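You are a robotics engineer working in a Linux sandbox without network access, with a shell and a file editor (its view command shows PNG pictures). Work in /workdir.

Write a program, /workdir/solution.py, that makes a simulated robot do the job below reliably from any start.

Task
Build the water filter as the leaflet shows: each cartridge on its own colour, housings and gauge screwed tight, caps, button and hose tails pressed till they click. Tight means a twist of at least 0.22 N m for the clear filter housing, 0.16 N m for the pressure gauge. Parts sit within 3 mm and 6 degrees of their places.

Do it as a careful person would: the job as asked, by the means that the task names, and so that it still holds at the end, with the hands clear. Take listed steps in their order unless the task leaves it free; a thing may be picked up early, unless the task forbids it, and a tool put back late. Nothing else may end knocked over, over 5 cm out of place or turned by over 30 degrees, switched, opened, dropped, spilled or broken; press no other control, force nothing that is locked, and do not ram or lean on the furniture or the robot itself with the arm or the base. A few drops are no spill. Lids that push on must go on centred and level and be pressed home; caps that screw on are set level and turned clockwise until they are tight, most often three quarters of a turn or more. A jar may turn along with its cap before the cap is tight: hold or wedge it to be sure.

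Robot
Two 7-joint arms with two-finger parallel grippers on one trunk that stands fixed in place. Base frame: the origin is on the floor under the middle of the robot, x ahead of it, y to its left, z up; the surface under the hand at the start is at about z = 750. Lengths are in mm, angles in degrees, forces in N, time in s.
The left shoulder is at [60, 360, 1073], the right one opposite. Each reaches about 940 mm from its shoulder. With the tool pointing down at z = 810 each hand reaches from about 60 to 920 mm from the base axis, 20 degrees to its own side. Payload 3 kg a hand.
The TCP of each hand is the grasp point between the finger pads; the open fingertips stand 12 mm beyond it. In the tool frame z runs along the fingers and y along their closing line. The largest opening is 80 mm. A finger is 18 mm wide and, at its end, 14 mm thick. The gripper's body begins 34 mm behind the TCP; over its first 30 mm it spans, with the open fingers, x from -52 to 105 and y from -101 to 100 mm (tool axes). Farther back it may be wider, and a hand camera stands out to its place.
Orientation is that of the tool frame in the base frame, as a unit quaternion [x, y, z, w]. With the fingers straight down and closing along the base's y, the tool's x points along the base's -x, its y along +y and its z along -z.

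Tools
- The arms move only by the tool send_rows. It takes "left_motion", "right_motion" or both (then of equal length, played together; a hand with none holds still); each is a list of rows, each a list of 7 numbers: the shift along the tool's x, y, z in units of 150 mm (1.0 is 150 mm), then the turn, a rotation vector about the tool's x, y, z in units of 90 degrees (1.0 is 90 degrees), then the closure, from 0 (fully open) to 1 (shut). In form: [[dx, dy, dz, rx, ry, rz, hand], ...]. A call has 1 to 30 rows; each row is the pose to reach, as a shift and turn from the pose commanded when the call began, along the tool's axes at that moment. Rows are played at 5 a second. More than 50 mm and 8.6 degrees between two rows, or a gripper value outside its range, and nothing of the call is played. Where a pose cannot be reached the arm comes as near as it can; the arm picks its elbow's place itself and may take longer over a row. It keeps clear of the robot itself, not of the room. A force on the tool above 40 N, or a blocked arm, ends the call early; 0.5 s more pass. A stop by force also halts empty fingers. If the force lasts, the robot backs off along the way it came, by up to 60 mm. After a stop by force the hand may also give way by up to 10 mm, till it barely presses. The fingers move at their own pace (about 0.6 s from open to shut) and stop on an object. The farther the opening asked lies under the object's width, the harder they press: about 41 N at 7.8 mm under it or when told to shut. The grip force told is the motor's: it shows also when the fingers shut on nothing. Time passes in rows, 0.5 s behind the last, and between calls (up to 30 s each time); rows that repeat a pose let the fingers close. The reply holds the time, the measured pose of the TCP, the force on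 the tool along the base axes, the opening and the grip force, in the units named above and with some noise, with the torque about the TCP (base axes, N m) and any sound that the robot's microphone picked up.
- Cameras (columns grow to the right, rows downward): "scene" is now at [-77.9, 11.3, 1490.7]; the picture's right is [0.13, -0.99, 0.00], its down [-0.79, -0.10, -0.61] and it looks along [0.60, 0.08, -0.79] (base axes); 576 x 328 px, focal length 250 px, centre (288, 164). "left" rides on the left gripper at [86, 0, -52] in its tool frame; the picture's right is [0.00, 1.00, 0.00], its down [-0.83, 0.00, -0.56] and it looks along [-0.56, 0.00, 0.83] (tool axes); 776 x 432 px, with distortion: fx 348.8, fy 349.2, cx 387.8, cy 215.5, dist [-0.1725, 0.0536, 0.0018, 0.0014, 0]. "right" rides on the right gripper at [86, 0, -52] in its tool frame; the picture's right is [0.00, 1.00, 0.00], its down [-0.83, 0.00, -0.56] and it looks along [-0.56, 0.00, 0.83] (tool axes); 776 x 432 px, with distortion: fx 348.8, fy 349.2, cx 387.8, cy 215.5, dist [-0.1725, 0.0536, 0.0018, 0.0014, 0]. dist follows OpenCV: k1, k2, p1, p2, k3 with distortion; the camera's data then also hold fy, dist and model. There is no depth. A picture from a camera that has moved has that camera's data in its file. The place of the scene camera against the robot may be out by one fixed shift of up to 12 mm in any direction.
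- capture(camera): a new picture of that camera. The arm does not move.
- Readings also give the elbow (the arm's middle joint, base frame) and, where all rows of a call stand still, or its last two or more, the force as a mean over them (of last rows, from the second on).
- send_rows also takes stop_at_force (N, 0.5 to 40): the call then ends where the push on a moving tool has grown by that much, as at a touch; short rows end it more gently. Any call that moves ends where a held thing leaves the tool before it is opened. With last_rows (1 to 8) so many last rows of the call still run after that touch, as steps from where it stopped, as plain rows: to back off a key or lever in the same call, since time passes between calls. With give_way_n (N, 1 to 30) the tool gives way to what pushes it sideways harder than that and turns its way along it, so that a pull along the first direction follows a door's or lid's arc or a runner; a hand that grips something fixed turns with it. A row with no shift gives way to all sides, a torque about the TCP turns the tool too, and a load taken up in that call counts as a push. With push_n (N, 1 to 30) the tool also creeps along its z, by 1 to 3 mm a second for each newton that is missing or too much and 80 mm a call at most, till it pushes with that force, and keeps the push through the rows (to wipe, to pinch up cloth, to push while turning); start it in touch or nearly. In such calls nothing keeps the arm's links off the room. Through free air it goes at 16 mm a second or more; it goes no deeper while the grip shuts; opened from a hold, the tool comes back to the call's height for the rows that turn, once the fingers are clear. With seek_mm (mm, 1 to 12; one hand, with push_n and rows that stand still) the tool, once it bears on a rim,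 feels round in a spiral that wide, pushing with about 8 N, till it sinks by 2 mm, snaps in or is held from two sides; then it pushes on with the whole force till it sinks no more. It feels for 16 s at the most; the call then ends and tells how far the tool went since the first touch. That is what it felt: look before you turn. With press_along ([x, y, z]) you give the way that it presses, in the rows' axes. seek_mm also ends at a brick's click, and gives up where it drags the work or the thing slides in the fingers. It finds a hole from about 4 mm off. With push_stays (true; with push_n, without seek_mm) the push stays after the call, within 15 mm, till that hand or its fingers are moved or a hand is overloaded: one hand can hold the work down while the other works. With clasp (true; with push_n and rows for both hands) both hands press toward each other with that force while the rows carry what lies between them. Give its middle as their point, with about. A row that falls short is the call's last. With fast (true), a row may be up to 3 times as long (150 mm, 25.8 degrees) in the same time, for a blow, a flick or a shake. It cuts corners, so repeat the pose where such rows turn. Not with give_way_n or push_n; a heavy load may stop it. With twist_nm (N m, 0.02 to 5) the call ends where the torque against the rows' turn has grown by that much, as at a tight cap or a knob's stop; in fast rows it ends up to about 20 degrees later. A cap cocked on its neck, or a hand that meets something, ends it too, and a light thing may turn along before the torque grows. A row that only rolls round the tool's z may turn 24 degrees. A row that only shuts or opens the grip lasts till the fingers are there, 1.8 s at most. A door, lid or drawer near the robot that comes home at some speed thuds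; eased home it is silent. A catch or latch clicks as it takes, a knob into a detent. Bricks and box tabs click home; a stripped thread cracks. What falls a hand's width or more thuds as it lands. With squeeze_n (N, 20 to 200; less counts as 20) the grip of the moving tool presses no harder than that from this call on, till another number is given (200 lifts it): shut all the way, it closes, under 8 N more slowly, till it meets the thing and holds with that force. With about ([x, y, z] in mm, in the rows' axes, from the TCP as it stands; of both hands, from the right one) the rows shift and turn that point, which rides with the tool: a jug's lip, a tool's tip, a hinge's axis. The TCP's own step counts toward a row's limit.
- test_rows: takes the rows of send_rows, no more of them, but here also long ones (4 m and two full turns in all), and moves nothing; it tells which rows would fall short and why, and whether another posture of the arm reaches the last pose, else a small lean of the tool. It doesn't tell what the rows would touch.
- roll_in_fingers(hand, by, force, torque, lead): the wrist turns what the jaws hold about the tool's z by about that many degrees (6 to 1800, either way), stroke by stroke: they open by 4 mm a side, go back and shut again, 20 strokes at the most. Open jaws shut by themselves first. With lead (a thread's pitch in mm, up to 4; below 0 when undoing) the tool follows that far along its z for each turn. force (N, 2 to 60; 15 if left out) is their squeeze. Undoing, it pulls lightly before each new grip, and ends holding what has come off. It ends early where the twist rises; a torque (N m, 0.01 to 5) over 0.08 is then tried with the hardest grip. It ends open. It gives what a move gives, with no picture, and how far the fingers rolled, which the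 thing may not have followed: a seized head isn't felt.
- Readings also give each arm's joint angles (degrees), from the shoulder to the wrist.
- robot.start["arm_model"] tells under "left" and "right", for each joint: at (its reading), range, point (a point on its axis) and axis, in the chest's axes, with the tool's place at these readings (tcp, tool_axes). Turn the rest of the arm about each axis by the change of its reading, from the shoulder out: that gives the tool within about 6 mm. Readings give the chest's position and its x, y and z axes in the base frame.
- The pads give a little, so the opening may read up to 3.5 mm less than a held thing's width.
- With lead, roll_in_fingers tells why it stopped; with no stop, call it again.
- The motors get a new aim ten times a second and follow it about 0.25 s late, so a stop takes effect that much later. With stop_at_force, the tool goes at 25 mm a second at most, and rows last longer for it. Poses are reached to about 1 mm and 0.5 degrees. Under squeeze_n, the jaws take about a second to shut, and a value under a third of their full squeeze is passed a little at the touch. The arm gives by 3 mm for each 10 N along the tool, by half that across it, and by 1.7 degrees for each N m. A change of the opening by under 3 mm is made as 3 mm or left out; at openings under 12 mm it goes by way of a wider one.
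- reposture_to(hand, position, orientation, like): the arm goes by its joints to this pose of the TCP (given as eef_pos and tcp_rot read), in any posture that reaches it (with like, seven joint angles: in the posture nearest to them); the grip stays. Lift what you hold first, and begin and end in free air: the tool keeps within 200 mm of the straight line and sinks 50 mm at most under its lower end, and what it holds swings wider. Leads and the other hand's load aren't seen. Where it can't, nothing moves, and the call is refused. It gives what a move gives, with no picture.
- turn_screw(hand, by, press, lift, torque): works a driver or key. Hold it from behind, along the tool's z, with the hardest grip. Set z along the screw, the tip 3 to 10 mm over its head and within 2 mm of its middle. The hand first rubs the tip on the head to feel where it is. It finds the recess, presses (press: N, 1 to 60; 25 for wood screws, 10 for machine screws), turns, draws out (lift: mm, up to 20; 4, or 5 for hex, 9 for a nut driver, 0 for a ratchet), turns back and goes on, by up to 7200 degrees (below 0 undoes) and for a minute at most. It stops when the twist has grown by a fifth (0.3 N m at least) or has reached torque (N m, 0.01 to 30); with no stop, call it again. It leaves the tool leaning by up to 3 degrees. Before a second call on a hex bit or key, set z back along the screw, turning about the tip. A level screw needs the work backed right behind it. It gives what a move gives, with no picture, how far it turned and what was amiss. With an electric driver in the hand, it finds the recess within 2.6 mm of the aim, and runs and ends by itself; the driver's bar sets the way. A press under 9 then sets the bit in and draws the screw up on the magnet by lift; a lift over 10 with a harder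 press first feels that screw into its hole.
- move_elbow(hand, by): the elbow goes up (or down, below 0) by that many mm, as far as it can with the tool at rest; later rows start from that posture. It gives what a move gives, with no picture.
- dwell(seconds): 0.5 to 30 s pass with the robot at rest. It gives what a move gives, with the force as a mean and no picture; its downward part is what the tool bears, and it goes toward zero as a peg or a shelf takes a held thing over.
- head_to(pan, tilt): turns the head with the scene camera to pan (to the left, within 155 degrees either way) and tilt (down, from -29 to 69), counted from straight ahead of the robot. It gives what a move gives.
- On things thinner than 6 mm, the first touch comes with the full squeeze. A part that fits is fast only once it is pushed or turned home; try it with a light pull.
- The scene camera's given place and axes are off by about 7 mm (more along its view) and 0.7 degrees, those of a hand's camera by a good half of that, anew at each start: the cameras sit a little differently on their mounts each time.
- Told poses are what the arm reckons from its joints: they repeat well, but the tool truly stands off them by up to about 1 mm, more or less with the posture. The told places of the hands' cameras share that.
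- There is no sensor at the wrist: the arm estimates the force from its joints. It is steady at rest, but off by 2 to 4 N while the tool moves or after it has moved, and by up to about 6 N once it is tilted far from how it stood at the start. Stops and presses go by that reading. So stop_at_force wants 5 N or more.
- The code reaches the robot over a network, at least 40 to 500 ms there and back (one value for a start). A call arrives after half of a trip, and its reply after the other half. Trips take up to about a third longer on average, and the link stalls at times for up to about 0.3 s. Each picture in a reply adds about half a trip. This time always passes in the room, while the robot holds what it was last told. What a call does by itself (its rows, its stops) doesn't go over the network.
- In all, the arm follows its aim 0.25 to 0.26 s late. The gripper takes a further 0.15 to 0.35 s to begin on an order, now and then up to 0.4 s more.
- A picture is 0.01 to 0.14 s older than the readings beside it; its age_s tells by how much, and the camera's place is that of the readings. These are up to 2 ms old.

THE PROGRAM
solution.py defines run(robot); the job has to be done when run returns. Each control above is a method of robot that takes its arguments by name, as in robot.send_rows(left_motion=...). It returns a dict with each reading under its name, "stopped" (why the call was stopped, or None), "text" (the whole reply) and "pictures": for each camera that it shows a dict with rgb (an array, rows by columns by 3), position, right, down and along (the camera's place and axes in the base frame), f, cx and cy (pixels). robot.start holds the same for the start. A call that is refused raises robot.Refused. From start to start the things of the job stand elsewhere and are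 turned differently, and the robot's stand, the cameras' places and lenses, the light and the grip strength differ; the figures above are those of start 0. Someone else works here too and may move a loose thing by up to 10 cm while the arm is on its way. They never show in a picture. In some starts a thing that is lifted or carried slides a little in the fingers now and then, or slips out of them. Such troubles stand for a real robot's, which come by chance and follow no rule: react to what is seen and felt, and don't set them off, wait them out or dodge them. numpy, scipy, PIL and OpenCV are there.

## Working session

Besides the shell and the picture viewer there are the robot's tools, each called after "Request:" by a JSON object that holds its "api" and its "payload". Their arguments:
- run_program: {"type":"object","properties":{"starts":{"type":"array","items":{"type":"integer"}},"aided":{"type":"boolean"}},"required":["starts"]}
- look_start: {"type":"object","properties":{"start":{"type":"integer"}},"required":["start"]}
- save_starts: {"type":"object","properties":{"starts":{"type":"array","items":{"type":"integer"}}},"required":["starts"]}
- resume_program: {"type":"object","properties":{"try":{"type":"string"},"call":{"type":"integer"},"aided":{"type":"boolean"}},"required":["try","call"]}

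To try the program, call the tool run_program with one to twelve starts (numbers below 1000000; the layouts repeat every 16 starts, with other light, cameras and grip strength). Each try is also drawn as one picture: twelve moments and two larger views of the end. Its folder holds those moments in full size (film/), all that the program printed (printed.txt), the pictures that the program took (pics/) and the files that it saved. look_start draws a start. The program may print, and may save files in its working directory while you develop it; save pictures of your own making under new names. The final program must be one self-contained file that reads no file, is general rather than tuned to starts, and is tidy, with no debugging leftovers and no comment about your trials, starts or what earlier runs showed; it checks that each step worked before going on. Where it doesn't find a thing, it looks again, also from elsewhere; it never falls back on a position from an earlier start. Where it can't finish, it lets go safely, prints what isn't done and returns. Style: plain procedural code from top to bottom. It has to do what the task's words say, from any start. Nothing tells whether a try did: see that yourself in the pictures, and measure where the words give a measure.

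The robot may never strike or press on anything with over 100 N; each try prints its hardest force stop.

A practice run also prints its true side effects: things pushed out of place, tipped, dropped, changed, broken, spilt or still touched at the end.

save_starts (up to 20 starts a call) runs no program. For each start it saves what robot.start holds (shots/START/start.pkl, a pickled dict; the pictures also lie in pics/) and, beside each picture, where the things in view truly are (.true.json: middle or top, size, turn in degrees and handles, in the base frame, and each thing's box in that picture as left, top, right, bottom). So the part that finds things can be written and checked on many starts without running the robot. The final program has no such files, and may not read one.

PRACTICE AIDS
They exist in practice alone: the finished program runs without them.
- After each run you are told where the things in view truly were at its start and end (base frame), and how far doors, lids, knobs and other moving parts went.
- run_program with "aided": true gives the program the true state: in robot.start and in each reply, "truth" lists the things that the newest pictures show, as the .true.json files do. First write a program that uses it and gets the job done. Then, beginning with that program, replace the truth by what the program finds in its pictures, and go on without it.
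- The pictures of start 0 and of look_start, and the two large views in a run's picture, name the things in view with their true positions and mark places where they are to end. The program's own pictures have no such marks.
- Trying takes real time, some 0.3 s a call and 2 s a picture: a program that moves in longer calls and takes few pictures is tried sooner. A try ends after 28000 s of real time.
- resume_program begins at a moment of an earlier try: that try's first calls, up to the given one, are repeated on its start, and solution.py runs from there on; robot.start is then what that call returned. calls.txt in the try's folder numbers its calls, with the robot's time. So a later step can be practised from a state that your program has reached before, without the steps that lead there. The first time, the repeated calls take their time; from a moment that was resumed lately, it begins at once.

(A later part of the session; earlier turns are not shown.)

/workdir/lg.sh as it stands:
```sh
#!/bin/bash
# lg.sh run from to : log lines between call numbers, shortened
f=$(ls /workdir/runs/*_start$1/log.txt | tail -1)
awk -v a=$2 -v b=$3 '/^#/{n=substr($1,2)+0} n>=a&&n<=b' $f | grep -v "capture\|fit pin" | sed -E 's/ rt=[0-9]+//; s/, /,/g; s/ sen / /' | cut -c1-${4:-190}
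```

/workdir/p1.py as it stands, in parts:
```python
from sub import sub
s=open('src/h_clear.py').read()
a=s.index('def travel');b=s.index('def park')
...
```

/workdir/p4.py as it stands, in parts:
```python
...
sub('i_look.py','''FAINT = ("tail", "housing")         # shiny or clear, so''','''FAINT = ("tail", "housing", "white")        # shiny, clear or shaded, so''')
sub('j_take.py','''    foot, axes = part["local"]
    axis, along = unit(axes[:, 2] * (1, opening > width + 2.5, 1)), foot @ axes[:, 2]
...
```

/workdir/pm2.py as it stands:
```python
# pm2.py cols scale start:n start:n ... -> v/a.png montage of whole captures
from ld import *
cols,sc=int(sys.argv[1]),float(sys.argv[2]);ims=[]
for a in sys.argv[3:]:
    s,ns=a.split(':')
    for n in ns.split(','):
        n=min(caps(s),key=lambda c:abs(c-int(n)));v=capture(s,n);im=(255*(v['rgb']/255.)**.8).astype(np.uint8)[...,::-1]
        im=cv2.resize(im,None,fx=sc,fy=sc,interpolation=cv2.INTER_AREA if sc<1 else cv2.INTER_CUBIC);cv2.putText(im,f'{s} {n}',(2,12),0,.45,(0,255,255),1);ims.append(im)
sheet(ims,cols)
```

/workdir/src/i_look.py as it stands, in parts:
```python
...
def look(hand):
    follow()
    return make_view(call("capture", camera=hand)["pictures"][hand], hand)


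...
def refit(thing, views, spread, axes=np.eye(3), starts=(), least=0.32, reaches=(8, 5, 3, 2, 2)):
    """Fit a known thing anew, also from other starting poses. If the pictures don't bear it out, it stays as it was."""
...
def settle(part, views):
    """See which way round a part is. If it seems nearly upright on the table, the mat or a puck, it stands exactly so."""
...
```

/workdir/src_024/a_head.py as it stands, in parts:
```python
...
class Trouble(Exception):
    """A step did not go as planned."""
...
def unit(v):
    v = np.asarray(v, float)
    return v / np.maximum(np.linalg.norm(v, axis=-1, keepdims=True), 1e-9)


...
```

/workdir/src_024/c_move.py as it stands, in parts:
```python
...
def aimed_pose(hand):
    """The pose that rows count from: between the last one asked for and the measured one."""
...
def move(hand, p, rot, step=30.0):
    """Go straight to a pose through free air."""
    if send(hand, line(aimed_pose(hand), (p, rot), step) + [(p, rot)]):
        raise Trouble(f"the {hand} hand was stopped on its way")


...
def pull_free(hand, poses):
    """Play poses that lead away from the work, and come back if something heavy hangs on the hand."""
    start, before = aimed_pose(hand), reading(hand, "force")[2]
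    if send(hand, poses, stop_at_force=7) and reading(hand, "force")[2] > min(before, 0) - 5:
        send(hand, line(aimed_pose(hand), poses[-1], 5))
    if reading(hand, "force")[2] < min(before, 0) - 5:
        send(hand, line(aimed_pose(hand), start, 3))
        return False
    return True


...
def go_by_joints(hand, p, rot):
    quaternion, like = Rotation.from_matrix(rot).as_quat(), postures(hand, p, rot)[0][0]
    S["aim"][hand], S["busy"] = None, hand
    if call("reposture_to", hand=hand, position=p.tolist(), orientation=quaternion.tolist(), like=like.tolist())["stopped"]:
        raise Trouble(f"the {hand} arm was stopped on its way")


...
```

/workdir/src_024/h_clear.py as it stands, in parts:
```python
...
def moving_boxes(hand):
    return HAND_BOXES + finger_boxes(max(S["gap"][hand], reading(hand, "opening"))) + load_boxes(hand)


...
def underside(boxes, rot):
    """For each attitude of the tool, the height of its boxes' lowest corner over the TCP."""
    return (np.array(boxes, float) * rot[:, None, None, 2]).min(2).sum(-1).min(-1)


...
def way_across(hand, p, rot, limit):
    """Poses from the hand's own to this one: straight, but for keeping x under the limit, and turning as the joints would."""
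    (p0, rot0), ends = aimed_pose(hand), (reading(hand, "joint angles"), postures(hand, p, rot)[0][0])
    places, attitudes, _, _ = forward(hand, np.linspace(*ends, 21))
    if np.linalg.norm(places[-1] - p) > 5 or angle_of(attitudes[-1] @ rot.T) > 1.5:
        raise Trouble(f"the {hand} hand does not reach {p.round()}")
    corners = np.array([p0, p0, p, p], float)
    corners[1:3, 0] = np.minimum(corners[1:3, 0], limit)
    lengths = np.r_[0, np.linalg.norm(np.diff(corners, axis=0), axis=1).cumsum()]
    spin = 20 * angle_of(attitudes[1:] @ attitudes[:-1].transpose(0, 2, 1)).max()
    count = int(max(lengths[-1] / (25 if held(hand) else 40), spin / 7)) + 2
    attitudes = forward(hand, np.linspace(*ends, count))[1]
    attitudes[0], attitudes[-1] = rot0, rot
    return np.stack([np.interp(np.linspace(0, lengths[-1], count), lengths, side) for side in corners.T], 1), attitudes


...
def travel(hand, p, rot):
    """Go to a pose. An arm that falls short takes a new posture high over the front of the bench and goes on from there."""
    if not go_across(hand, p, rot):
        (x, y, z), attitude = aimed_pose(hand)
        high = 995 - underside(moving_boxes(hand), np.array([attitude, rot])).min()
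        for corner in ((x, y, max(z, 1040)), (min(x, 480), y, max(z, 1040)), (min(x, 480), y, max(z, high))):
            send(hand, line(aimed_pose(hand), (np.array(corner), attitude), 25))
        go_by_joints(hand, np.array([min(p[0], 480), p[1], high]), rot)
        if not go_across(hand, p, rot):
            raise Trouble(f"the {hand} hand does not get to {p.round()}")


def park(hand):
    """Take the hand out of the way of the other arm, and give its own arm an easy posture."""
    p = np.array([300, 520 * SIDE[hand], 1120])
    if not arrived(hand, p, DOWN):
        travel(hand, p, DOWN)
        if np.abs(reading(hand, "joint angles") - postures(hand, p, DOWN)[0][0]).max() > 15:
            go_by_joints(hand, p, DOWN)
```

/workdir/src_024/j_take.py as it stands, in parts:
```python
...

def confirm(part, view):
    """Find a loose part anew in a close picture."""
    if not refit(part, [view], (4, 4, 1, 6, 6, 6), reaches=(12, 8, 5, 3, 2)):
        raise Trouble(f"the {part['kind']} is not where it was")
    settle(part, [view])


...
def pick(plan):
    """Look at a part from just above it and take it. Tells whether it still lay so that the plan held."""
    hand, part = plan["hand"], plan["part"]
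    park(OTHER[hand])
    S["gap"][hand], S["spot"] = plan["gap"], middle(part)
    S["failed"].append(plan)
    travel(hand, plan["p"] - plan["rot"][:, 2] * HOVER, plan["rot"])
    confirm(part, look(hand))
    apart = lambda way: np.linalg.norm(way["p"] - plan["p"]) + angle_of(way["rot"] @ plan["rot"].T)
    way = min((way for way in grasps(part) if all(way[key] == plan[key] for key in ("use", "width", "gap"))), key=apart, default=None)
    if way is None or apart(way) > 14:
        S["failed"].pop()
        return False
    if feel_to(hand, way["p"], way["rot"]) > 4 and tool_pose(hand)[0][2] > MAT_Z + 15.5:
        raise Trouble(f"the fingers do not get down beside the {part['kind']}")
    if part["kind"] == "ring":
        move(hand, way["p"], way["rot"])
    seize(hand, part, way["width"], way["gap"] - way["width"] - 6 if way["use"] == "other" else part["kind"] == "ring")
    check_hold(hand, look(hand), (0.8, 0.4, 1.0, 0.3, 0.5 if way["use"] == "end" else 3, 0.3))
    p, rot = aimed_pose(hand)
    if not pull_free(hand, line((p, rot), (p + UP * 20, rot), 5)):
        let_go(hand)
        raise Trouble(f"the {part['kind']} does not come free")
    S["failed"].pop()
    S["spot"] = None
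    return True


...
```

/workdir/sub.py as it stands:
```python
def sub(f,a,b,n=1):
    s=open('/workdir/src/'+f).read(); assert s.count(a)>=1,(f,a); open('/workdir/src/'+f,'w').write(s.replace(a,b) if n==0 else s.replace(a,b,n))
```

View /workdir/runs/024_start204/film.png

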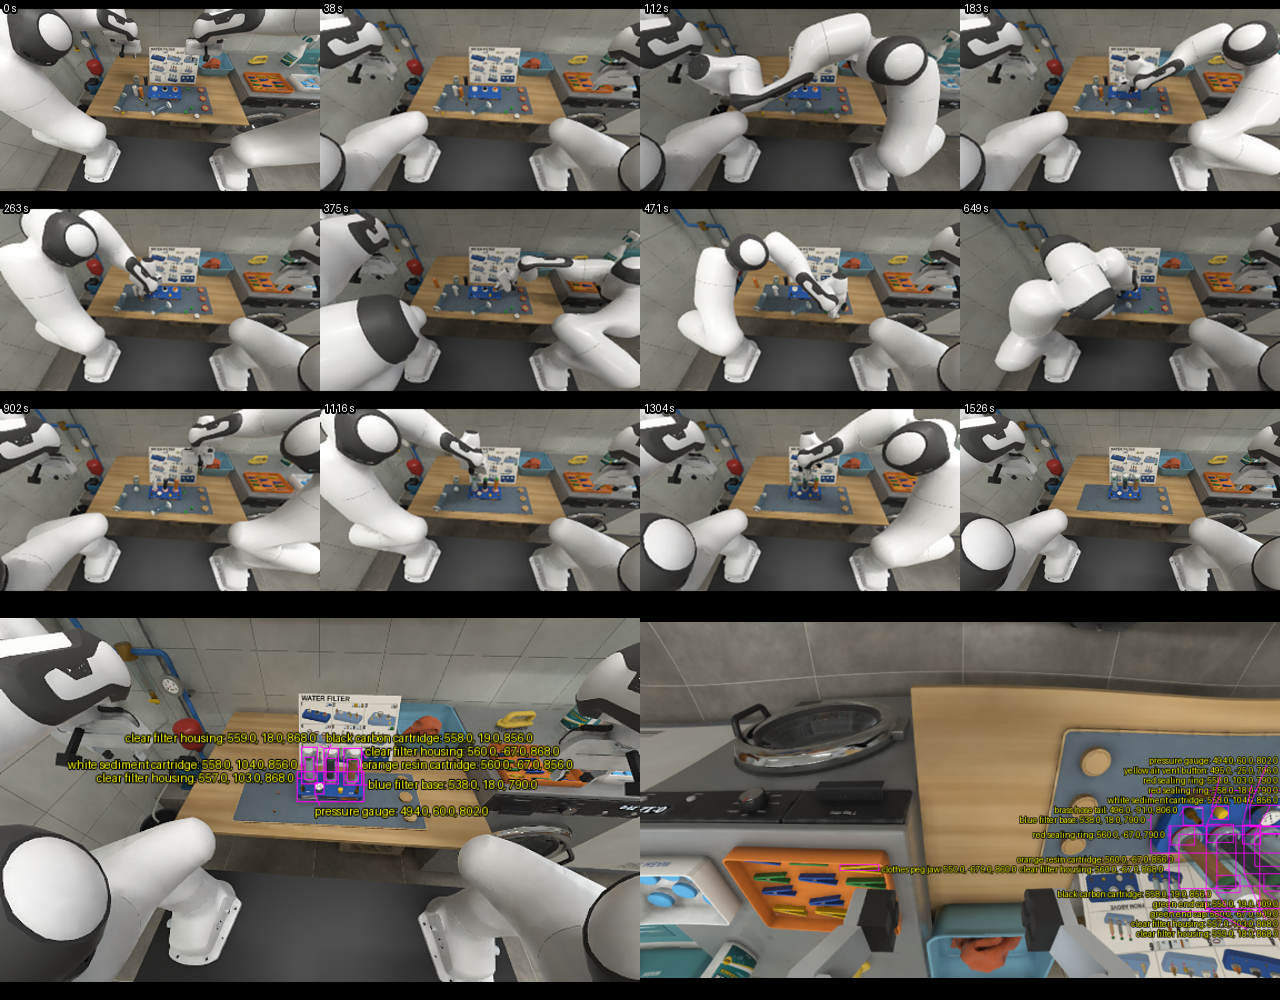

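```bash
cd /workdir; cat v/t46.txt; cat t18.py
```

```text
024_start193 missing [] [] cpu 68
024_start192 missing [] ['housing e221 s0.63 t89/90'] cpu 79
024_start194 missing [] ['housing e142 s0.53 t86/90'] cpu 82
024_start196 missing [] ['gauge e1 s0.36 t0/0'] cpu 86
024_start197 missing [] ['housing e0 s0.40 t91/90'] cpu 73
024_start199 missing [] [] cpu 71
024_start201 missing [] ['tail e3 s0.60 t115/100'] cpu 81
024_start202 missing [] ['housing e110 s0.58 t91/90'] cpu 75
024_start203 missing [] ['cap e4 s0.64 t13/0', 'housing e166 s0.64 t85/90'] cpu 75
024_start204 missing [] [] cpu 71
024_start207 missing [] ['white e1 s0.31 t0/0'] cpu 80
024_start206 missing [] [] cpu 83
# kinematic dry run of the planner on saved layouts
from ld import *
import ld
G=vars(ld)
def dry(run):
    V,T,d=loadt(run);H=survey_of(run,V);out=[]
    for t in S['things']: t['on']=None
    S.update(base=things_of('base')[0],busy='left',clicked=False,spot=None,fixtures=[],shelf=740.,failed=[],lost=set(),step=None)
    for t in S['things']:
        if t['kind']!='pin': settle(t,best_views(t,H))
    map_bench(H)
    R={};st=dict(rows=0,calls=0,)
    def put(h,p,rot,q):
        R[h+'_eef_pos']=p;R[h+'_tcp_rot']=Rotation.from_matrix(rot).as_quat();R[h+'_joint angles']=q;R[h+'_force']=np.zeros(3);R[h+'_ft_torque']=np.zeros(3)
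    for h in HANDS:
        p=np.array([300,520*SIDE[h],1120.]);put(h,p,DOWN,postures(h,p,DOWN)[0][0]);R[h+'_opening']=80
    S['reading']=R;S['aim']={}
    def call(name,**a):
        st['calls']+=1
        if name=='reposture_to':
            out.append('J');put(a['hand'],np.array(a['position']),Rotation.from_quat(a['orientation']).as_matrix(),np.array(a['like']));R['stopped']=None;return dict(stopped=None)
        h=[h for h in HANDS if h+'_motion' in a][0];p0,r0=tool_pose(h);q=reading(h,'joint angles');last=(p0,r0)
        assert len(a[h+'_motion'])<=30
        for row in a[h+'_motion']:
            st['rows']+=1;p=p0+r0@np.array(row[:3])*150;r=r0@from_rotvec(np.array(row[3:6])*90)
            assert np.linalg.norm(p-last[0])<50 and (angle_of(r@last[1].T)<8.6 or abs(row[3])+abs(row[4])==0),(np.linalg.norm(p-last[0]),angle_of(r@last[1].T));last=(p,r)
            
            if st['rows']%2 and row is not a[h+'_motion'][-1]: continue
            q,room=inverse(h,p,r,q,rounds=10);q=q[0];ok=np.linalg.norm(forward(h,q)[0][0]-p)<3 and angle_of(forward(h,q)[1][0]@r.T)<2;room=np.array([1 if ok else -1])
        if room[0]<0: out.append(f"SHORT{p.round()}{q.round()}");p,r=[x[0] for x in forward(h,q)[:2]]
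        if os.environ.get("V"): print(h,len(a[h+"_motion"]),p.round(),q.round(),room.round())
        put(h,p,r,q);R[h+'_opening']=max(S['gap'][h],R.get('w'+h,3) if S['gap'][h]==0 else 0);R['stopped']=None;return dict(stopped=None)
    sz=G['seize0']=G.get('seize0',G['seize'])
    def seize(h,part,w,slack=0): R['w'+h]=w; sz(h,part,w)
    def see_on_seat(part,views): put_home(part);return True
    def press(h,rot): S['clicked']=True
    def screw(h,rot,stroke): out.append(f'stroke{stroke:.0f}');held(h)['on']=None
    def note_plan(plan):
        out.append(('\n   ' if not plan['mount'] and 0 else '')+f"{plan['part']['kind']}:{plan['hand'][0].upper()}{plan['use'][0]}{plan['cost']:.0f}"+('' if plan['mount'] else '*'))
    def nt(e): out.append(f'TROUBLE({e})'); raise KeyError
    nop=lambda *a,**k:True
    G.update(call=call,look=lambda h:follow(),confirm=nop,check_hold=nop,refit=nop,sight=nop,seize=seize,see_on_seat=see_on_seat,screw=screw,press=press,say=nop,note_plan=note_plan,note_trouble=nt,note_height=nop)
    t0=time.process_time()
    for kind,place in STEPS:
        if all(t['on'] for t in things_of(kind)): out.append('no-'+kind);continue
        try: S['step']=(kind,place);install(kind)
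        except (KeyError,Trouble):
            for h in HANDS:
                if held(h): forget(held(h))
            if kind in COLOURS: break
    print(int(run.split('t')[-1])%16,' '.join(out),st,f'cpu {time.process_time()-t0:.0f}',flush=True)
if __name__=='__main__':
    runs=sum([NEW if a=='new' else OLD if a=='old' else [r for r in NEW+OLD if r.endswith('t'+a)] for a in sys.argv[1:]],[])
    if len(runs)==1: dry(runs[0])
    else: pmap(dry,runs)
```

```bash
cd /workdir; python3 - <<'E'
from sub import sub
sub('h_clear.py','''    """Poses from the hand's own to this one: straight, but for keeping x under the limit, and turning as the joints would."""''',
'''    """Poses from the hand's own to this one, turning as the joints would: straight, but for keeping x under the limit
    and keeping wide of the shoulder."""''')
sub('h_clear.py','''    corners = np.array([p0, p0, p, p], float)
    corners[1:3, 0] = np.minimum(corners[1:3, 0], limit)
''','''    between = np.linspace(*np.minimum([p0, p], (limit, np.inf, np.inf)), 12)
    outward = (between - (60, 360 * SIDE[hand], 0)) * (1, 1, 0)
    far = np.linalg.norm(outward, axis=1, keepdims=True)
    corners = np.vstack([p0, between + unit(outward) * np.maximum(np.minimum(np.linspace(far[0], far[-1], 12), 480) - far, 0), p])
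''')
sub('h_clear.py','''        high = 995 - underside(moving_boxes(hand), np.array([attitude, rot])).min()''','''        high = 1010 - underside(moving_boxes(hand), np.array([attitude, DOWN])).min()''')
sub('h_clear.py','''go_by_joints(hand, np.array([min(p[0], 480), p[1], high]), rot)''','''go_by_joints(hand, np.array([480, 300 * SIDE[hand], high]), DOWN)''')
sub('h_clear.py','''p = np.array([300, 520 * SIDE[hand], 1120])''','''p = np.array([300, 580 * SIDE[hand], 1120])''')
E
sed -i 's/300,520\*SIDE/300,580*SIDE/' t18.py
echo 197; ./lg.sh 197 254 282 170; echo 207; ./lg.sh 207 562 580 170
```

```text
197
#254 t=575.4  L26 [516.6 -1.7 861.9] F[-0.1 0.0 0.6] T0.13 o5.2 q3=119 q7=6 
  fit base  0.71/78 moved [0.2,0.2,0.1] 0.1d ERR[0.3 -0.2 0.0] tilt 0/0
  fit ring left 0.73/23 moved [0.0,0.0,-0.2] 0.5d ERR[-0.4 0.1 -0.3] tilt 0/1
#256 t=578.6 stop_=7 L11 [516.7 -2.5 824.4] F[-0.6 0.3 1.4] T0.23 o5.2 q3=124 q7=4 
  fit base  0.59/42 moved [0.0,0.1,0.0] 0.1d ERR[0.4 -0.1 0.1] tilt 0/0
  fit ring left 0.74/22 moved [-0.0,-0.1,0.2] 0.3d ERR[-0.4 0.2 0.4] tilt 0/1
#258 t=580.6 stop_=7 L5 [517.7 -6.0 817.7] F[-0.1 -1.0 -0.3] T0.15 o5.2 q3=125 q7=3 
  height ring 46.4 aside [0.2,0.1,0.0] clicked False
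#259 t=582.1  L2 [517.6 -5.8 817.1] F[0.0 0.5 1.7] T0.07 o8.8 q3=125 q7=3 
#260 t=583.3 stop_=7 L6 [517.0 -4.8 818.7] F[-0.8 -0.8 0.3] T0.03 o8.8 q3=127 q7=-2 STOP row 3 (left hand): F changed by as much as was asked; cp now lies on the row's li
#261 t=584.9  L5 [517.2 -0.8 838.9] F[-1.0 2.9 -11.0] T-0.09 o8.0 q3=124 q7=-1 
#262 t=587.1  L8 [518.5 -7.1 821.4] F[-0.7 -0.4 0.1] T-0.03 o8.8 q3=124 q7=2 
#263 t=588.6 stop_=7 L8 [518.2 -5.0 821.0] F[-0.9 -1.5 0.2] T0.14 o8.8 q3=129 q7=-10 STOP row 4 (left hand): F changed by as much as was asked; cp now lies on the row's l
#264 t=590.4  L6 [518.9 3.2 842.2] F[-0.1 1.1 -9.3] T-0.05 o8.4 q3=127 q7=-11 
#265 t=592.6  L8 [519.1 -6.9 825.8] F[0.0 3.6 0.5] T0.19 o8.4 q3=124 q7=2 
TROUBLE #265 the fingers do not come away from the ring
#266 t=593.6 stop_=7 L11 [518.3 -7.2 825.4] F[-3.2 0.0 0.3] T0.18 o8.8 q3=124 q7=2 STOP row 2 (left hand): F changed by as much as was asked; cp now lies on the row's lin
#267 t=596.4  L11 [519.5 -6.5 876.8] F[-0.1 1.2 0.6] T0.26 o8.8 q3=118 q7=5 
#268 t=603.3  L30 [552.0 -6.7 993.7] F[0.7 -0.3 -0.7] T-0.17 o80.1 q3=127 q7=-127 
#269 t=605.5  L8 [556.7 -7.2 1005.9] F[-0.3 0.5 -0.6] T0.01 o80.1 q3=128 q7=-145 
#271 t=610.2  L19 [528.4 29.3 1005.9] F[-1.1 1.2 0.8] T0.25 o80.1 q3=113 q7=-76 
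#273 t=615.1  L20 [486.4 11.7 1005.7] F[-0.1 0.2 1.1] T0.17 o80.1 q3=109 q7=-12 
  fit base  0.59/267 moved [9.3,-12.4,-0.4] 0.2d ERR[-0.5 0.5 -0.3] tilt 0/0
  fit ring  0.80/130 moved [6.9,-10.0,-4.3] 24.5d ERR[-0.6 0.0 0.2] tilt 24/24
  fit cap  0.68/41 moved [0.7,0.5,-0.5] 1.6d ERR[-0.9 0.2 -0.7] tilt 25/26
  fit cap  0.73/59 moved [0.2,0.4,-0.4] 1.7d ERR[-0.5 0.1 -0.4] tilt 2/0
  fit cap  0.75/42 moved [0.5,0.3,-0.1] 2.1d ERR[-0.2 0.1 -0.1] tilt 2/0
STOCK base[490 37 789]t0s0.59; ring[523 -40 801]t24s0.80; cap[597 -200 761]t25s0.68; cap[467 -149 764]t0s0.73; cap[329 -134 764]t0s0.75; orange[398 269 810]t0s0.87; black
PLAN #274 finish ('ring','orange')
#275 t=621.2  L19 [300.5 520.2 1120.4] F[-0.4 0.9 -0.1] T-0.13 o80.1 q3=10 q7=-42 
#276 t=626.6  R21 [527.6 -42.4 873.9] F[0.7 -0.5 -1.3] T-0.13 o20.3 q3=42 q7=53 
  fit base  0.76/78 moved [0.5,-0.5,0.0] 0.1d ERR[0.0 0.1 -0.3] tilt 0/0
  fit ring  0.73/37 moved [-2.9,1.5,10.2] 19.9d 15 21 23 5 -3 -2 -4 24 37 27 ERR[0.7 -1.0 -1.5] tilt 20/24
seated ring [-2.9,1.5,10.2] 19.93
#278 t=632.0  R17 [528.3 -42.4 847.7] F[-0.6 1.0 0.4] T-0.06 o67.5 q3=52 q7=-12 
#279 t=636.2 stop_=7 R18 [528.4 -42.5 803.0] F[-0.2 1.8 1.4] T0.06 o67.5 q3=46 q7=-9 
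#280 t=637.4 squee=200 R1 [527.9 -42.3 803.0] F[-2.4 2.9 1.4] T0.09 o53.9 q3=46 q7=-9 
#281 t=638.4 squee=200 R1 [528.6 -43.0 802.4] F[-0.2 1.1 0.3] T0.04 o61.9 q3=46 q7=-9 
#282 t=639.4  R2 [528.0 -43.0 828.5] F[-0.6 1.1 -0.6] T-0.11 o61.9 q3=50 q7=-10 
207
#562 t=1214.7  L4 [560.8 319.5 837.5] F[-2.1 -1.6 -1.0] T-0.11 o67.8 q3=10 q7=-176 
  fit housing  0.24/-6 moved [0.4,0.2,-0.5] 0.4d ERR[33.5 398.0 -90.4] tilt 91/0
#564 t=1218.7 stop_=7 L16 [560.8 320.5 777.2] F[-3.5 -0.7 -0.5] T0.07 o67.8 q3=8 q7=-173 
#565 t=1220.4 squee=200 L1 [560.8 320.6 777.3] F[-2.2 -0.8 -0.8] T0.09 o53.4 q3=8 q7=-173 
  fit housing left 0.30/-3 moved [-0.2,0.7,-0.3] 0.4d ERR[33.3 398.6 -90.2] tilt 90/0
#567 t=1222.2 stop_=7 L5 [560.9 320.3 797.6] F[-3.1 -0.8 -6.2] T-0.17 o53.4 q3=9 q7=-174 
#568 t=1224.2  L7 [561.0 320.4 777.2] F[-2.4 -1.6 -2.2] T0.01 o53.4 q3=8 q7=-172 
#569 t=1225.5  L2 [561.0 320.5 777.3] F[-2.4 -1.6 -1.4] T0.0 o65.4 q3=8 q7=-172 
#570 t=1227.3 stop_=7 L6 [560.7 320.4 802.9] F[-2.0 -0.9 -2.3] T-0.06 o65.4 q3=10 q7=-173 
#571 t=1228.5  L3 [560.3 320.2 837.3] F[-2.6 -2.0 -2.7] T-0.07 o65.4 q3=12 q7=-175 
TROUBLE #571 the housing does not come free
#572 t=1231.2 stop_=7 L11 [560.3 320.5 887.4] F[-3.1 -1.3 -2.5] T-0.19 o65.4 q3=14 q7=-177 
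#573 t=1234.7  L13 [590.2 346.9 1005.4] F[-3.3 -0.7 -4.0] T-0.18 o79.5 q3=13 q7=-118 
#575 t=1238.8  L16 [545.1 351.7 1005.4] F[-3.7 -2.9 -1.8] T-0.15 o79.5 q3=14 q7=-47 
#577 t=1242.8  L16 [528.4 309.5 1005.7] F[-1.5 -1.4 -3.0] T0.05 o79.5 q3=13 q7=17 
  fit housing  0.47/63 moved [-0.5,-3.2,-0.3] 0.1d ERR[33.0 395.3 -90.6] tilt 90/0
STOCK base[531 -98 790]t0s0.44; housing[564 317 777]t90s0.47 MISSING {}
PLAN #578 t=1242.8 housing>orange: left side housing [564.0,317.0,777.0] tilt 90 cost 12 mount
#579 t=1251.4  L30 [544.0 317.9 859.9] F[-1.4 -2.6 -0.1] T-0.09 o67.5 q3=18 q7=-162 
#580 t=1253.0  L5 [544.7 318.9 836.8] F[-2.9 -1.8 -1.6] T0.09 o67.5 q3=19 q7=-172 
```

```bash
cd /workdir; for a in "193 547" "193 560" "203 617" "203 626" "192 38" "196 612" "206 399" "201 437" "204 396"; do set -- $a; echo "== $a"; ./lg.sh $1 $(($2-2)) $(($2+9)) 150 | grep -v "^#\|STOCK\|fit [brc]a\|fit ring"| head -7; done; python3 pm2.py 3 0.68 024_start193:547,560,569 024_start203:617,626,635 024_start192:38 024_start196:612 024_start206:399
```

```text
== 193 547
  fit housing  0.30/0 moved [2.1,1.3,0.7] 1.1d 0 -3 -10 ERR[1.1 -2.0 0.4] tilt 2/2
seated housing [2.1,1.3,0.7] 1.09
PLAN #545 t=1200.4 housing>orange: right side housing [470.0,345.0,784.0] tilt 85 cost 19 mount
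  fit housing  0.17/-5 moved [1.5,-0.3,1.6] 2.0d ERR[0.1 0.5 0.6] tilt 86/85
TROUBLE #547 the housing is not where it was
  fit housing  0.54/87 moved [1.3,0.7,-0.8] 1.0d ERR[0.6 0.9 0.4] tilt 84/85
PLAN #556 t=1233.9 housing>orange: right side housing [471.0,347.0,783.0] tilt 84 cost 27 mount
== 193 560
  fit housing  0.08/-25 moved [-1.6,-4.0,4.8] 3.8d ERR[-2.3 -2.1 0.3] tilt 88/85
TROUBLE #560 the housing is not where it was
  fit housing  0.56/96 moved [0.1,0.2,-0.3] 0.1d ERR[0.7 1.1 0.2] tilt 84/85
PLAN #569 t=1274.2 housing>orange: left side housing [471.0,347.0,783.0] tilt 84 cost 42 STAGE
== 203 617
  fit housing  0.40/11 moved [0.2,0.2,-1.2] 0.2d 11 0 -6 ERR[0.1 0.3 -0.6] tilt 0/0
seated housing [0.2,0.2,-1.2] 0.19
PLAN #615 t=1387.5 housing>orange: left side housing [661.0,241.0,785.0] tilt 85 cost 14 mount
  fit housing  0.17/-13 moved [-0.2,-0.6,-2.0] 1.9d ERR[100.6 340.6 -82.6] tilt 83/0
TROUBLE #617 the housing is not where it was
  fit housing  0.64/123 moved [1.2,0.6,-1.0] 1.4d ERR[103.1 340.4 -84.2] tilt 85/0
PLAN #624 t=1408.7 housing>orange: left side housing [663.0,240.0,784.0] tilt 85 cost 15 mount
== 203 626
  fit housing  0.64/123 moved [1.2,0.6,-1.0] 1.4d ERR[103.1 340.4 -84.2] tilt 85/0
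PLAN #624 t=1408.7 housing>orange: left side housing [663.0,240.0,784.0] tilt 85 cost 15 mount
  fit housing  0.16/-17 moved [-2.6,-1.6,-2.2] 2.3d ERR[101.1 338.7 -83.4] tilt 82/0
TROUBLE #626 the housing is not where it was
  fit housing  0.62/118 moved [-0.1,0.2,-0.2] 0.1d ERR[103.0 340.6 -84.3] tilt 85/0
PLAN #633 t=1431.3 housing>orange: left side housing [663.0,241.0,784.0] tilt 85 cost 20 mount
  fit housing  0.30/1 moved [-0.0,-0.2,1.2] 1.0d ERR[103.0 340.2 -84.5] tilt 86/0
== 192 38
  fit housing  0.13/-9 moved [-0.2,-2.7,3.8] 2.9d ERR[0.3 -1.5 0.5] tilt 93/90
TROUBLE #38 the housing is not where it was
  fit housing  0.60/103 moved [0.3,0.1,-1.2] 0.5d ERR[-0.0 1.4 -0.3] tilt 89/90
  fit white  0.69/92 moved [1.3,-0.1,-1.6] 0.4d ERR[-0.0 0.5 -1.7] tilt 0/0
  fit button  0.89/71 moved [0.5,-0.6,-1.2] 0.2d ERR[-0.4 0.1 -1.7] tilt 0/0
PLAN #47 t=131.4 button>button: right side housing [354.0,385.0,784.0] tilt 89 cost 18 STAGE
== 196 612
  fit housing  0.10/-19 moved [-1.8,-0.2,-0.4] 2.0d ERR[41.1 269.6 -85.1] tilt 90/0
TROUBLE #612 the housing is not where it was
  fit housing  0.57/109 moved [3.6,13.8,1.7] 8.1d ERR[45.1 275.6 -82.8] tilt 90/0
PLAN #619 t=1424.4 housing>orange: left side housing [598.0,470.0,785.0] tilt 90 cost 15 mount
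== 206 399
PLAN #397 t=846.2 housing>white: left side housing [464.0,343.0,785.0] tilt 90 cost 12 mount
  fit housing  0.13/-14 moved [11.9,7.7,1.7] 3.2d ERR[-10.5 -3.2 -0.0] tilt 91/90
TROUBLE #399 the housing is not where it was
  fit housing  0.52/94 moved [2.8,1.7,0.5] 0.2d ERR[142.8 27.6 -7.9] tilt 90/90
  fit housing  0.60/99 moved [17.0,9.6,0.3] 0.2d ERR[-1.9 0.4 -0.3] tilt 90/90
  fit housing  0.41/47 moved [12.8,-5.6,0.5] 0.8d ERR[-1.6 0.2 1.3] tilt 90/90
PLAN #406 t=867.5 housing>white: left side housing [481.0,352.0,785.0] tilt 90 cost 11 mount
== 201 437
  fit black  0.74/45 moved [0.2,0.2,-0.9] 0.1d 45 21 14 11 ERR[0.5 0.3 -0.9] tilt 0/0
seated black [0.2,0.2,-0.9] 0.09
PLAN #435 t=1029.8 orange>orange: left side orange [453.0,-187.0,781.0] tilt 81 cost 22 mount
  fit orange  0.19/-4 moved [2.6,4.4,5.2] 6.7d ERR[10.6 4.6 6.7] tilt 87/90
TROUBLE #437 the orange is not where it was
  fit orange  0.83/143 moved [-17.0,6.1,0.7] 16.9d ERR[0.3 1.1 -0.2] tilt 89/90
PLAN #444 t=1053.9 orange>orange: right other orange [447.0,-188.0,774.0] tilt 89 cost 63 STAGE
== 204 396
TROUBLE #396 the fingers did not get the cap
PLAN #403 t=910.5 cap>white: right end cap [406.0,-193.0,764.0] tilt 0 cost 4 mount
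```

View /workdir/v/a.png

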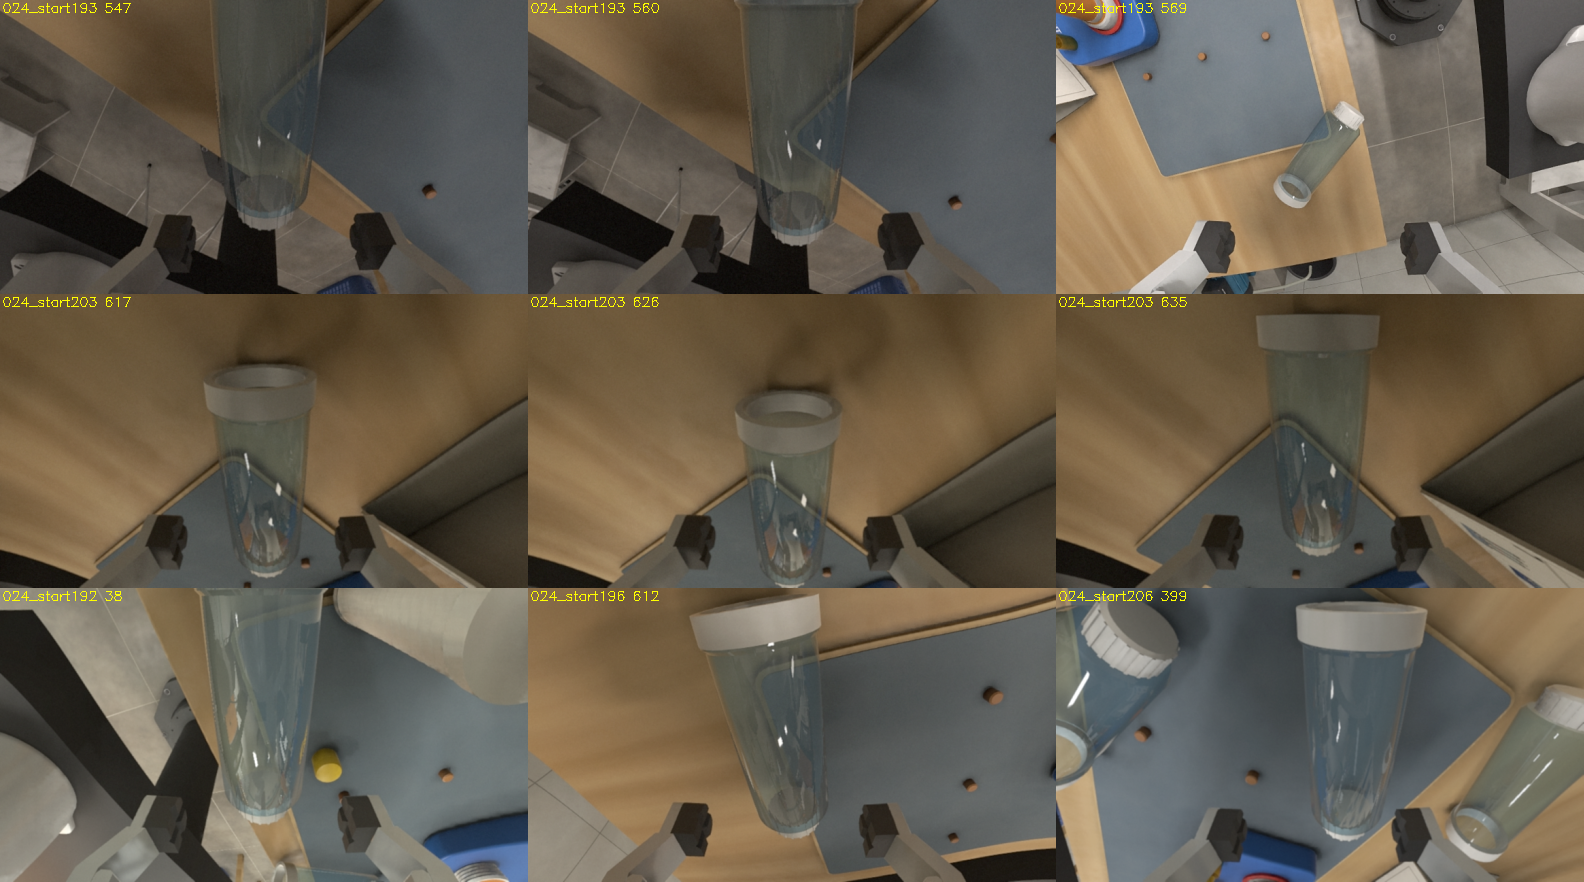

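```bash
cd /workdir; echo 204; ./lg.sh 204 392 403 170 | grep -v STOCK; echo 192; ./lg.sh 192 354 381 150 | grep -v "STOCK\|fit [bc]a"; echo 203; ./lg.sh 203 170 208 150 | grep -v "STOCK\|fit [bc]a"
```

```text
204
#392 t=889.4  R21 [604.8 -178.6 835.0] F[-0.7 -0.2 0.2] T-0.06 o40.3 q3=29 q7=50 
  fit cap  0.67/18 moved [0.0,-0.9,0.4] 2.6d ERR[-0.6 -1.4 0.4] tilt 3/0
#394 t=893.5 stop_=7 R16 [605.3 -179.3 775.4] F[0.5 0.0 -1.0] T-0.06 o40.3 q3=25 q7=54 
#395 t=894.7 squee=200 R1 [605.3 -179.4 775.4] F[0.4 0.0 -1.1] T-0.07 o0.0 q3=25 q7=54 
#396 t=896.0 squee=200 R1 [605.3 -179.4 775.5] F[0.5 0.0 -1.0] T-0.06 o37.1 q3=25 q7=54 
TROUBLE #396 the fingers did not get the cap
#397 t=898.8 stop_=7 R11 [605.3 -179.2 824.9] F[-1.0 1.2 -1.2] T-0.17 o37.1 q3=29 q7=51 
#398 t=902.4  R13 [567.1 -179.1 1006.4] F[1.6 1.9 -0.6] T-0.03 o80.0 q3=39 q7=22 
#400 t=906.4  R16 [596.0 -215.0 1005.9] F[-1.2 0.5 0.8] T-0.18 o80.0 q3=45 q7=-42 
#402 t=910.5  R16 [637.9 -196.7 1005.5] F[-0.5 0.5 0.8] T-0.15 o80.0 q3=54 q7=-109 
  fit base  0.61/117 moved [-0.4,-1.2,-0.2] 0.1d ERR[-0.1 -0.7 -0.0] tilt 0/0
  fit cap  0.01/-32 moved [0.1,0.1,0.0] 0.1d ERR[41.9 -33.4 0.0] tilt 0/0
  fit cap  0.73/40 moved [1.3,-1.5,-1.1] 2.2d ERR[0.5 -0.2 -1.1] tilt 2/0
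PLAN #403 t=910.5 cap>white: right end cap [406.0,-193.0,764.0] tilt 0 cost 4 mount
192
  fit ring  0.73/23 moved [-0.3,0.7,0.7] 0.9d 23 22 17 -14 3 2 11 12 16 8 ERR[-0.3 -0.3 0.0] tilt 1/0
seated ring [-0.3,0.7,0.7] 0.85
PLAN #354 t=761.5 ring>orange: right end ring [397.0,-251.0,772.0] tilt 0 cost 11 mount
#355 t=767.0  R17 [419.0 -238.5 844.0] F[0.4 0.4 -0.9] T0.01 o13.8 q3=-13 q7=78 
  fit ring  0.64/28 moved [0.7,0.3,0.2] 0.8d ERR[-0.8 -0.4 -0.3] tilt 1/0
#357 t=771.0 stop_=7 R16 [420.5 -238.2 784.7] F[0.8 1.3 3.1] T-0.1 o13.8 q3=-7 q7=70 
#358 t=772.0  R2 [420.5 -238.2 784.7] F[0.6 1.1 3.3] T-0.1 o13.8 q3=-7 q7=70 
#359 t=773.4 squee=20 R1 [420.1 -237.8 784.6] F[-0.5 0.5 6.3] T-0.06 o0.0 q3=-7 q7=71 
#360 t=774.9 squee=200 R1 [420.0 -237.8 784.7] F[0.4 0.8 0.1] T-0.15 o17.0 q3=-7 q7=71 
TROUBLE #360 the fingers did not get the ring
#361 t=777.7 stop_=7 R11 [420.6 -238.3 833.4] F[0.6 1.2 0.3] T-0.22 o17.0 q3=-12 q7=77 
#362 t=782.2  R18 [298.4 -519.1 1119.4] F[-0.3 -0.1 0.1] T-0.1 o17.0 q3=-36 q7=1 
#363 rep t=784.5  R0 [300.2 -519.4 1119.9] F[1.7 0.4 -0.1] T0.0 o17.0 q3=-1 q7=-33 
#364 t=791.7  L30 [433.6 -239.9 1005.7] F[-0.6 0.9 2.2] T-0.18 o79.9 q3=43 q7=-82 
#366 t=795.8  L16 [396.5 -212.6 1005.7] F[-0.2 -0.5 1.9] T-0.1 o79.9 q3=35 q7=-16 
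#368 t=800.0  L17 [360.5 -242.0 1005.7] F[2.2 -0.5 0.4] T-0.06 o79.9 q3=28 q7=51 
  fit ring  0.82/145 moved [6.4,2.2,-0.6] 9.7d ERR[-1.0 0.6 -1.2] tilt 10/9
PLAN #369 t=800.0 ring>orange: left end ring [405.0,-248.0,771.0] tilt 10 cost 7 mount
#370 t=806.1  L17 [392.0 -249.1 845.2] F[-1.0 -0.6 3.1] T0.0 o14.6 q3=35 q7=-19 
  fit ring  0.65/29 moved [-0.3,-0.1,-0.3] 1.0d ERR[-1.3 0.5 -1.5] tilt 9/9
PLAN #371 t=806.1 ring>orange: left end ring [405.0,-249.0,771.0] tilt 0 cost 11 mount
#372 t=811.5  L19 [405.4 -224.1 844.1] F[-2.0 -1.2 0.6] T-0.13 o14.6 q3=14 q7=67 
  fit ring  0.72/34 moved [-0.0,0.4,-0.7] 9.7d ERR[-0.9 0.4 -1.2] tilt 10/9
#374 t=815.6 stop_=7 L16 [405.2 -223.6 783.8] F[-1.4 -0.1 4.8] T0.08 o14.3 q3=14 q7=69 
#375 t=816.6  L2 [405.2 -223.6 783.8] F[-1.6 0.8 7.0] T0.08 o14.3 q3=14 q7=69 
#376 t=817.7 squee=20 L1 [405.8 -223.3 784.0] F[-2.8 -0.2 6.2] T0.1 o4.6 q3=14 q7=69 
  fit ring left 0.63/17 moved [-1.9,-0.5,1.1] 0.4d ERR[0.2 1.1 -1.1] tilt 9/11
#378 t=819.2 stop_=7 L5 [405.8 -223.6 788.6] F[1.2 0.1 1.7] T0.02 o0.0 q3=14 q7=68 STOP row 3 (left hand): F changed by as much as was asked; cp now l
TROUBLE #378 the ring has slipped
#379 t=822.0 stop_=7 L11 [405.2 -223.5 838.1] F[0.6 -1.4 4.1] T-0.12 o0.0 q3=15 q7=68 
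#380 t=828.9  L30 [440.9 -238.0 1006.1] F[-0.8 1.4 2.3] T-0.06 o79.9 q3=37 q7=-85 
203
#170 t=449.9  L30 [300.4 521.3 1118.7] F[0.0 -0.4 -1.7] T0.15 o32.9 q3=24 q7=-55 
#171 t=450.9  L2 [300.7 520.1 1118.6] F[0.1 0.1 -2.0] T0.15 o32.9 q3=24 q7=-55 
#172 rep t=452.9  L0 [300.1 519.7 1119.9] F[-1.2 -0.8 0.6] T0.1 o32.9 q3=-1 q7=-33 
#173 t=456.8  R15 [621.6 6.3 862.0] F[0.6 2.0 3.2] T-0.01 o9.6 q3=20 q7=-17 
  fit tail right 0.48/7 moved [-0.2,-0.3,0.1] 0.4d 7 7 -7 -10 ERR[0.3 -0.1 0.5] tilt 0/2
#175 t=460.0 stop_=7 R9 [622.5 6.8 834.6] F[-0.4 0.7 3.3] T0.0 o9.6 q3=19 q7=-17 
  fit tail right 0.32/1 moved [0.1,-0.1,0.3] 0.1d 1 -5 -6 -9 ERR[0.3 -0.6 0.3] tilt 0/2
#177 t=463.2 stop_=7 R10 [622.0 7.8 820.7] F[0.1 -2.2 4.6] T-0.03 o9.6 q3=18 q7=-16 
  height tail 32.2 aside [-0.6,-0.1,0.0] clicked False
#178 t=464.9 push_=9 R5 [622.7 8.4 820.6] F[-0.7 -1.4 8.4] T-0.03 o9.4 q3=18 q7=-16 
  height tail 32.09 aside [0.2,0.6,-0.0] clicked False
#179 t=466.6 push_=15 R5 [622.9 8.8 820.4] F[-1.1 -3.2 13.0] T0.01 o9.4 q3=18 q7=-16 
  height tail 31.89 aside [0.5,1.1,-0.0] clicked False
#180 t=468.0  R2 [622.3 7.3 818.3] F[2.1 -2.5 2.0] T0.04 o18.4 q3=18 q7=-16 
#181 t=469.1  R2 [622.8 7.3 822.1] F[1.1 -0.5 2.3] T-0.02 o18.4 q3=18 q7=-17 
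#182 t=470.4 squee=200 R1 [622.3 7.6 821.9] F[0.7 -0.4 1.6] T0.01 o9.6 q3=18 q7=-16 
#183 t=472.0 push_=15 R5 [622.7 8.4 821.5] F[-3.8 -3.5 14.5] T0.01 o9.6 q3=18 q7=-16 
  height tail 31.49 aside [0.3,0.9,-0.0] clicked False
#184 t=473.7 push_=22 R5 [623.2 9.6 820.0] F[-3.9 -2.6 21.0] T-0.01 o9.6 q3=18 q7=-16 
  height tail 29.99 aside [0.9,2.3,-0.0] clicked False
#185 t=475.4 push_=27 R5 [623.4 10.0 818.9] F[-6.0 -2.2 27.6] T-0.03 o9.8 q3=18 q7=-16 
  height tail 28.89 aside [1.2,2.7,-0.0] clicked False
#186 t=477.1 push_=30 R5 [623.5 10.1 818.8] F[-7.2 -4.6 29.9] T0.0 o9.6 q3=18 q7=-16 
  height tail 28.79 aside [1.2,2.7,-0.0] clicked False
#187 t=478.4  R3 [623.6 10.1 818.7] F[-8.0 -3.7 33.2] T-0.03 o9.8 q3=18 q7=-16 
  height tail 28.69 aside [1.4,2.8,-0.0] clicked False
#188 t=479.7  R3 [623.6 10.2 818.7] F[-6.4 -3.5 34.5] T0.01 o9.8 q3=18 q7=-16 
  height tail 28.7 aside [1.5,3.0,-0.0] clicked False
#189 t=481.2  R2 [622.9 7.3 814.4] F[-0.3 1.5 0.8] T-0.05 o21.8 q3=18 q7=-16 
#190 t=483.3 stop_=7 R7 [622.5 7.8 840.6] F[0.0 0.8 1.3] T-0.09 o21.8 q3=18 q7=-17 
#191 t=484.6  R3 [622.4 7.1 874.8] F[-0.1 0.7 0.9] T-0.2 o21.8 q3=19 q7=-18 
TROUBLE #191 the tail does not click
#192 t=487.4 stop_=7 R11 [622.8 7.9 925.1] F[1.4 0.8 0.2] T-0.06 o21.8 q3=21 q7=-19 
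#193 t=491.5  R15 [584.9 7.2 1006.5] F[1.6 -0.7 0.3] T-0.15 o80.0 q3=15 q7=34 
#195 t=495.7  R16 [613.2 -29.0 1006.4] F[0.1 1.0 -0.7] T-0.05 o80.0 q3=20 q7=-32 
#197 t=500.0  R16 [654.9 -11.9 1006.3] F[0.9 0.5 1.2] T-0.09 o80.0 q3=29 q7=-98 
  fit orange  0.90/118 moved [0.4,0.5,-0.0] 0.4d ERR[0.1 -0.3 -0.1] tilt 0/0
  fit black  0.83/143 moved [0.8,0.5,-0.0] 0.2d ERR[0.3 0.0 -0.1] tilt 0/0
  fit tail  0.58/40 moved [-1.8,-1.7,3.2] 1.4d ERR[0.2 0.5 0.1] tilt 1/0
PLAN #198 finish ('tail','out')
#199 t=508.4  R28 [300.1 -520.1 1119.6] F[-1.3 4.1 0.3] T-0.05 o80.0 q3=-5 q7=-30 
#200 t=514.3  L23 [621.4 7.2 879.4] F[-0.5 0.9 0.3] T0.02 o24.9 q3=32 q7=3 
  fit tail  0.36/5 moved [0.1,0.7,0.2] 1.2d 5 4 ERR[0.4 -0.5 -1.3] tilt 1/0
#202 t=518.8 stop_=7 L16 [622.0 7.4 818.8] F[-0.6 0.7 2.0] T0.08 o24.9 q3=29 q7=4 
#203 t=520.1 squee=200 L1 [622.0 7.4 818.9] F[-0.5 0.9 2.1] T0.08 o9.6 q3=29 q7=4 
#204 t=521.8 push_=9 L5 [622.5 6.8 818.8] F[-2.7 2.5 9.8] T0.05 o9.6 q3=29 q7=4 
  height tail 30.63 aside [0.4,-0.0,-0.0] clicked False
#205 t=523.4 push_=15 L5 [622.5 7.0 818.7] F[-2.4 1.5 14.7] T0.07 o9.6 q3=28 q7=4 
  height tail 30.53 aside [0.5,0.1,-0.0] clicked False
#206 t=524.9  L2 [622.0 8.1 817.8] F[-0.8 0.7 1.4] T0.04 o18.6 q3=29 q7=4 
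#207 t=526.0  L2 [622.2 6.8 820.4] F[-1.1 0.5 0.5] T-0.02 o18.6 q3=29 q7=4 
#208 t=527.1 squee=200 L1 [622.3 6.9 820.5] F[-0.7 0.9 0.4] T-0.01 o9.6 q3=29 q7=4 
```

```bash
cd /workdir; python3 - <<'E'
from sub import sub
sub('j_take.py','''def confirm(part, view):
    """Find a loose part anew in a close picture."""
    if not refit(part, [view], (4, 4, 1, 6, 6, 6), reaches=(12, 8, 5, 3, 2)):
        raise Trouble(f"the {part['kind']} is not where it was")
    settle(part, [view])
''','''def confirm(hand, part):
    """Find a loose part anew in a close picture or else in one from higher up, with more of it in view and less shade."""
    p, rot = aimed_pose(hand)
    for higher, least in ((0, 0.32), (80, 0.48)):
        if higher:
            move(hand, p + UP * higher, rot)
        views = [look(hand)]
        if refit(part, views, (4, 4, 1, 6, 6, 6), least=least, reaches=(12, 8, 5, 3, 2)):
            settle(part, views)
            if higher:
                move(hand, p, rot)
            return
    raise Trouble(f"the {part['kind']} is not where it was")
''')
sub('j_take.py','''    confirm(part, look(hand))''','''    confirm(hand, part)''')
sub('c_move.py','''min(before, 0) - 5''','''min(before, 0) - 6''',0)
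E
./mk.sh; timeout 570 python3 t18.py 96 97 98 100 102 103 109 111 51 53 56 57 58 59 60 62 | sed -E 's/(ring|cap|housing|button|white|black|orange|tail|gauge):[LR][es][0-9]+ //g' | cut -c1-330
```

```text
1 tail:Lo53* J stroke135 J cap:Ro45* J stroke135 stroke135 stroke135 {'rows': 2454, 'calls': 236} cpu 58
0 housing:Rs11* tail:Ro45* gauge:Ro61* stroke75 J J J stroke135 stroke135 stroke135 {'rows': 2579, 'calls': 247} cpu 61
2 stroke135 J J J cap:Lo56* J J stroke135 stroke135 stroke135 {'rows': 2349, 'calls': 226} cpu 52
4 tail:Lo59* J orange:Le0* tail:Ro61* J stroke135 J black:Lo61* J stroke135 stroke135 J stroke135 {'rows': 2922, 'calls': 275} cpu 73
6 button:Lo44* J white:Le2* J stroke135 stroke135 J stroke135 stroke135 {'rows': 2348, 'calls': 225} cpu 57
7 housing:Ls7* button:Lo53* tail:Ro53* J tail:Lo83* stroke135 J J stroke135 J stroke135 stroke135 {'rows': 2667, 'calls': 255} cpu 69
13 J housing:Rs10* stroke135 J J J J J J stroke135 J stroke135 stroke135 {'rows': 2660, 'calls': 246} cpu 63
15 J housing:Rs11* housing:Le2* stroke135 J J stroke135 stroke135 stroke135 {'rows': 2281, 'calls': 222} cpu 53
3 tail:Ro57* orange:Le1* tail:Lo48* stroke135 J J J J stroke135 J stroke135 J stroke135 {'rows': 2607, 'calls': 249} cpu 59
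5 J tail:Ro54* stroke135 J J J J cap:Ro46* J J stroke135 J stroke135 stroke135 {'rows': 2583, 'calls': 245} cpu 58
8 J white:Le2* black:Le1* stroke135 J J J cap:Lo45* J stroke135 J stroke135 stroke135 {'rows': 2559, 'calls': 248} cpu 56
9 white:Re5* housing:Le1* orange:Re5* stroke135 J J J cap:Ro43* J stroke135 stroke135 J stroke135 {'rows': 2545, 'calls': 247} cpu 60
10 stroke135 J J cap:Ro42* stroke135 stroke135 stroke135 {'rows': 2386, 'calls': 230} cpu 56
11 tail:Lo49* tail:Lo61* stroke135 J J J stroke135 stroke135 stroke135 {'rows': 2366, 'calls': 231} cpu 60
12 button:Ro64* orange:Le1* tail:Lo51* stroke135 J J J J stroke135 stroke135 stroke135 {'rows': 2558, 'calls': 245} cpu 59
```

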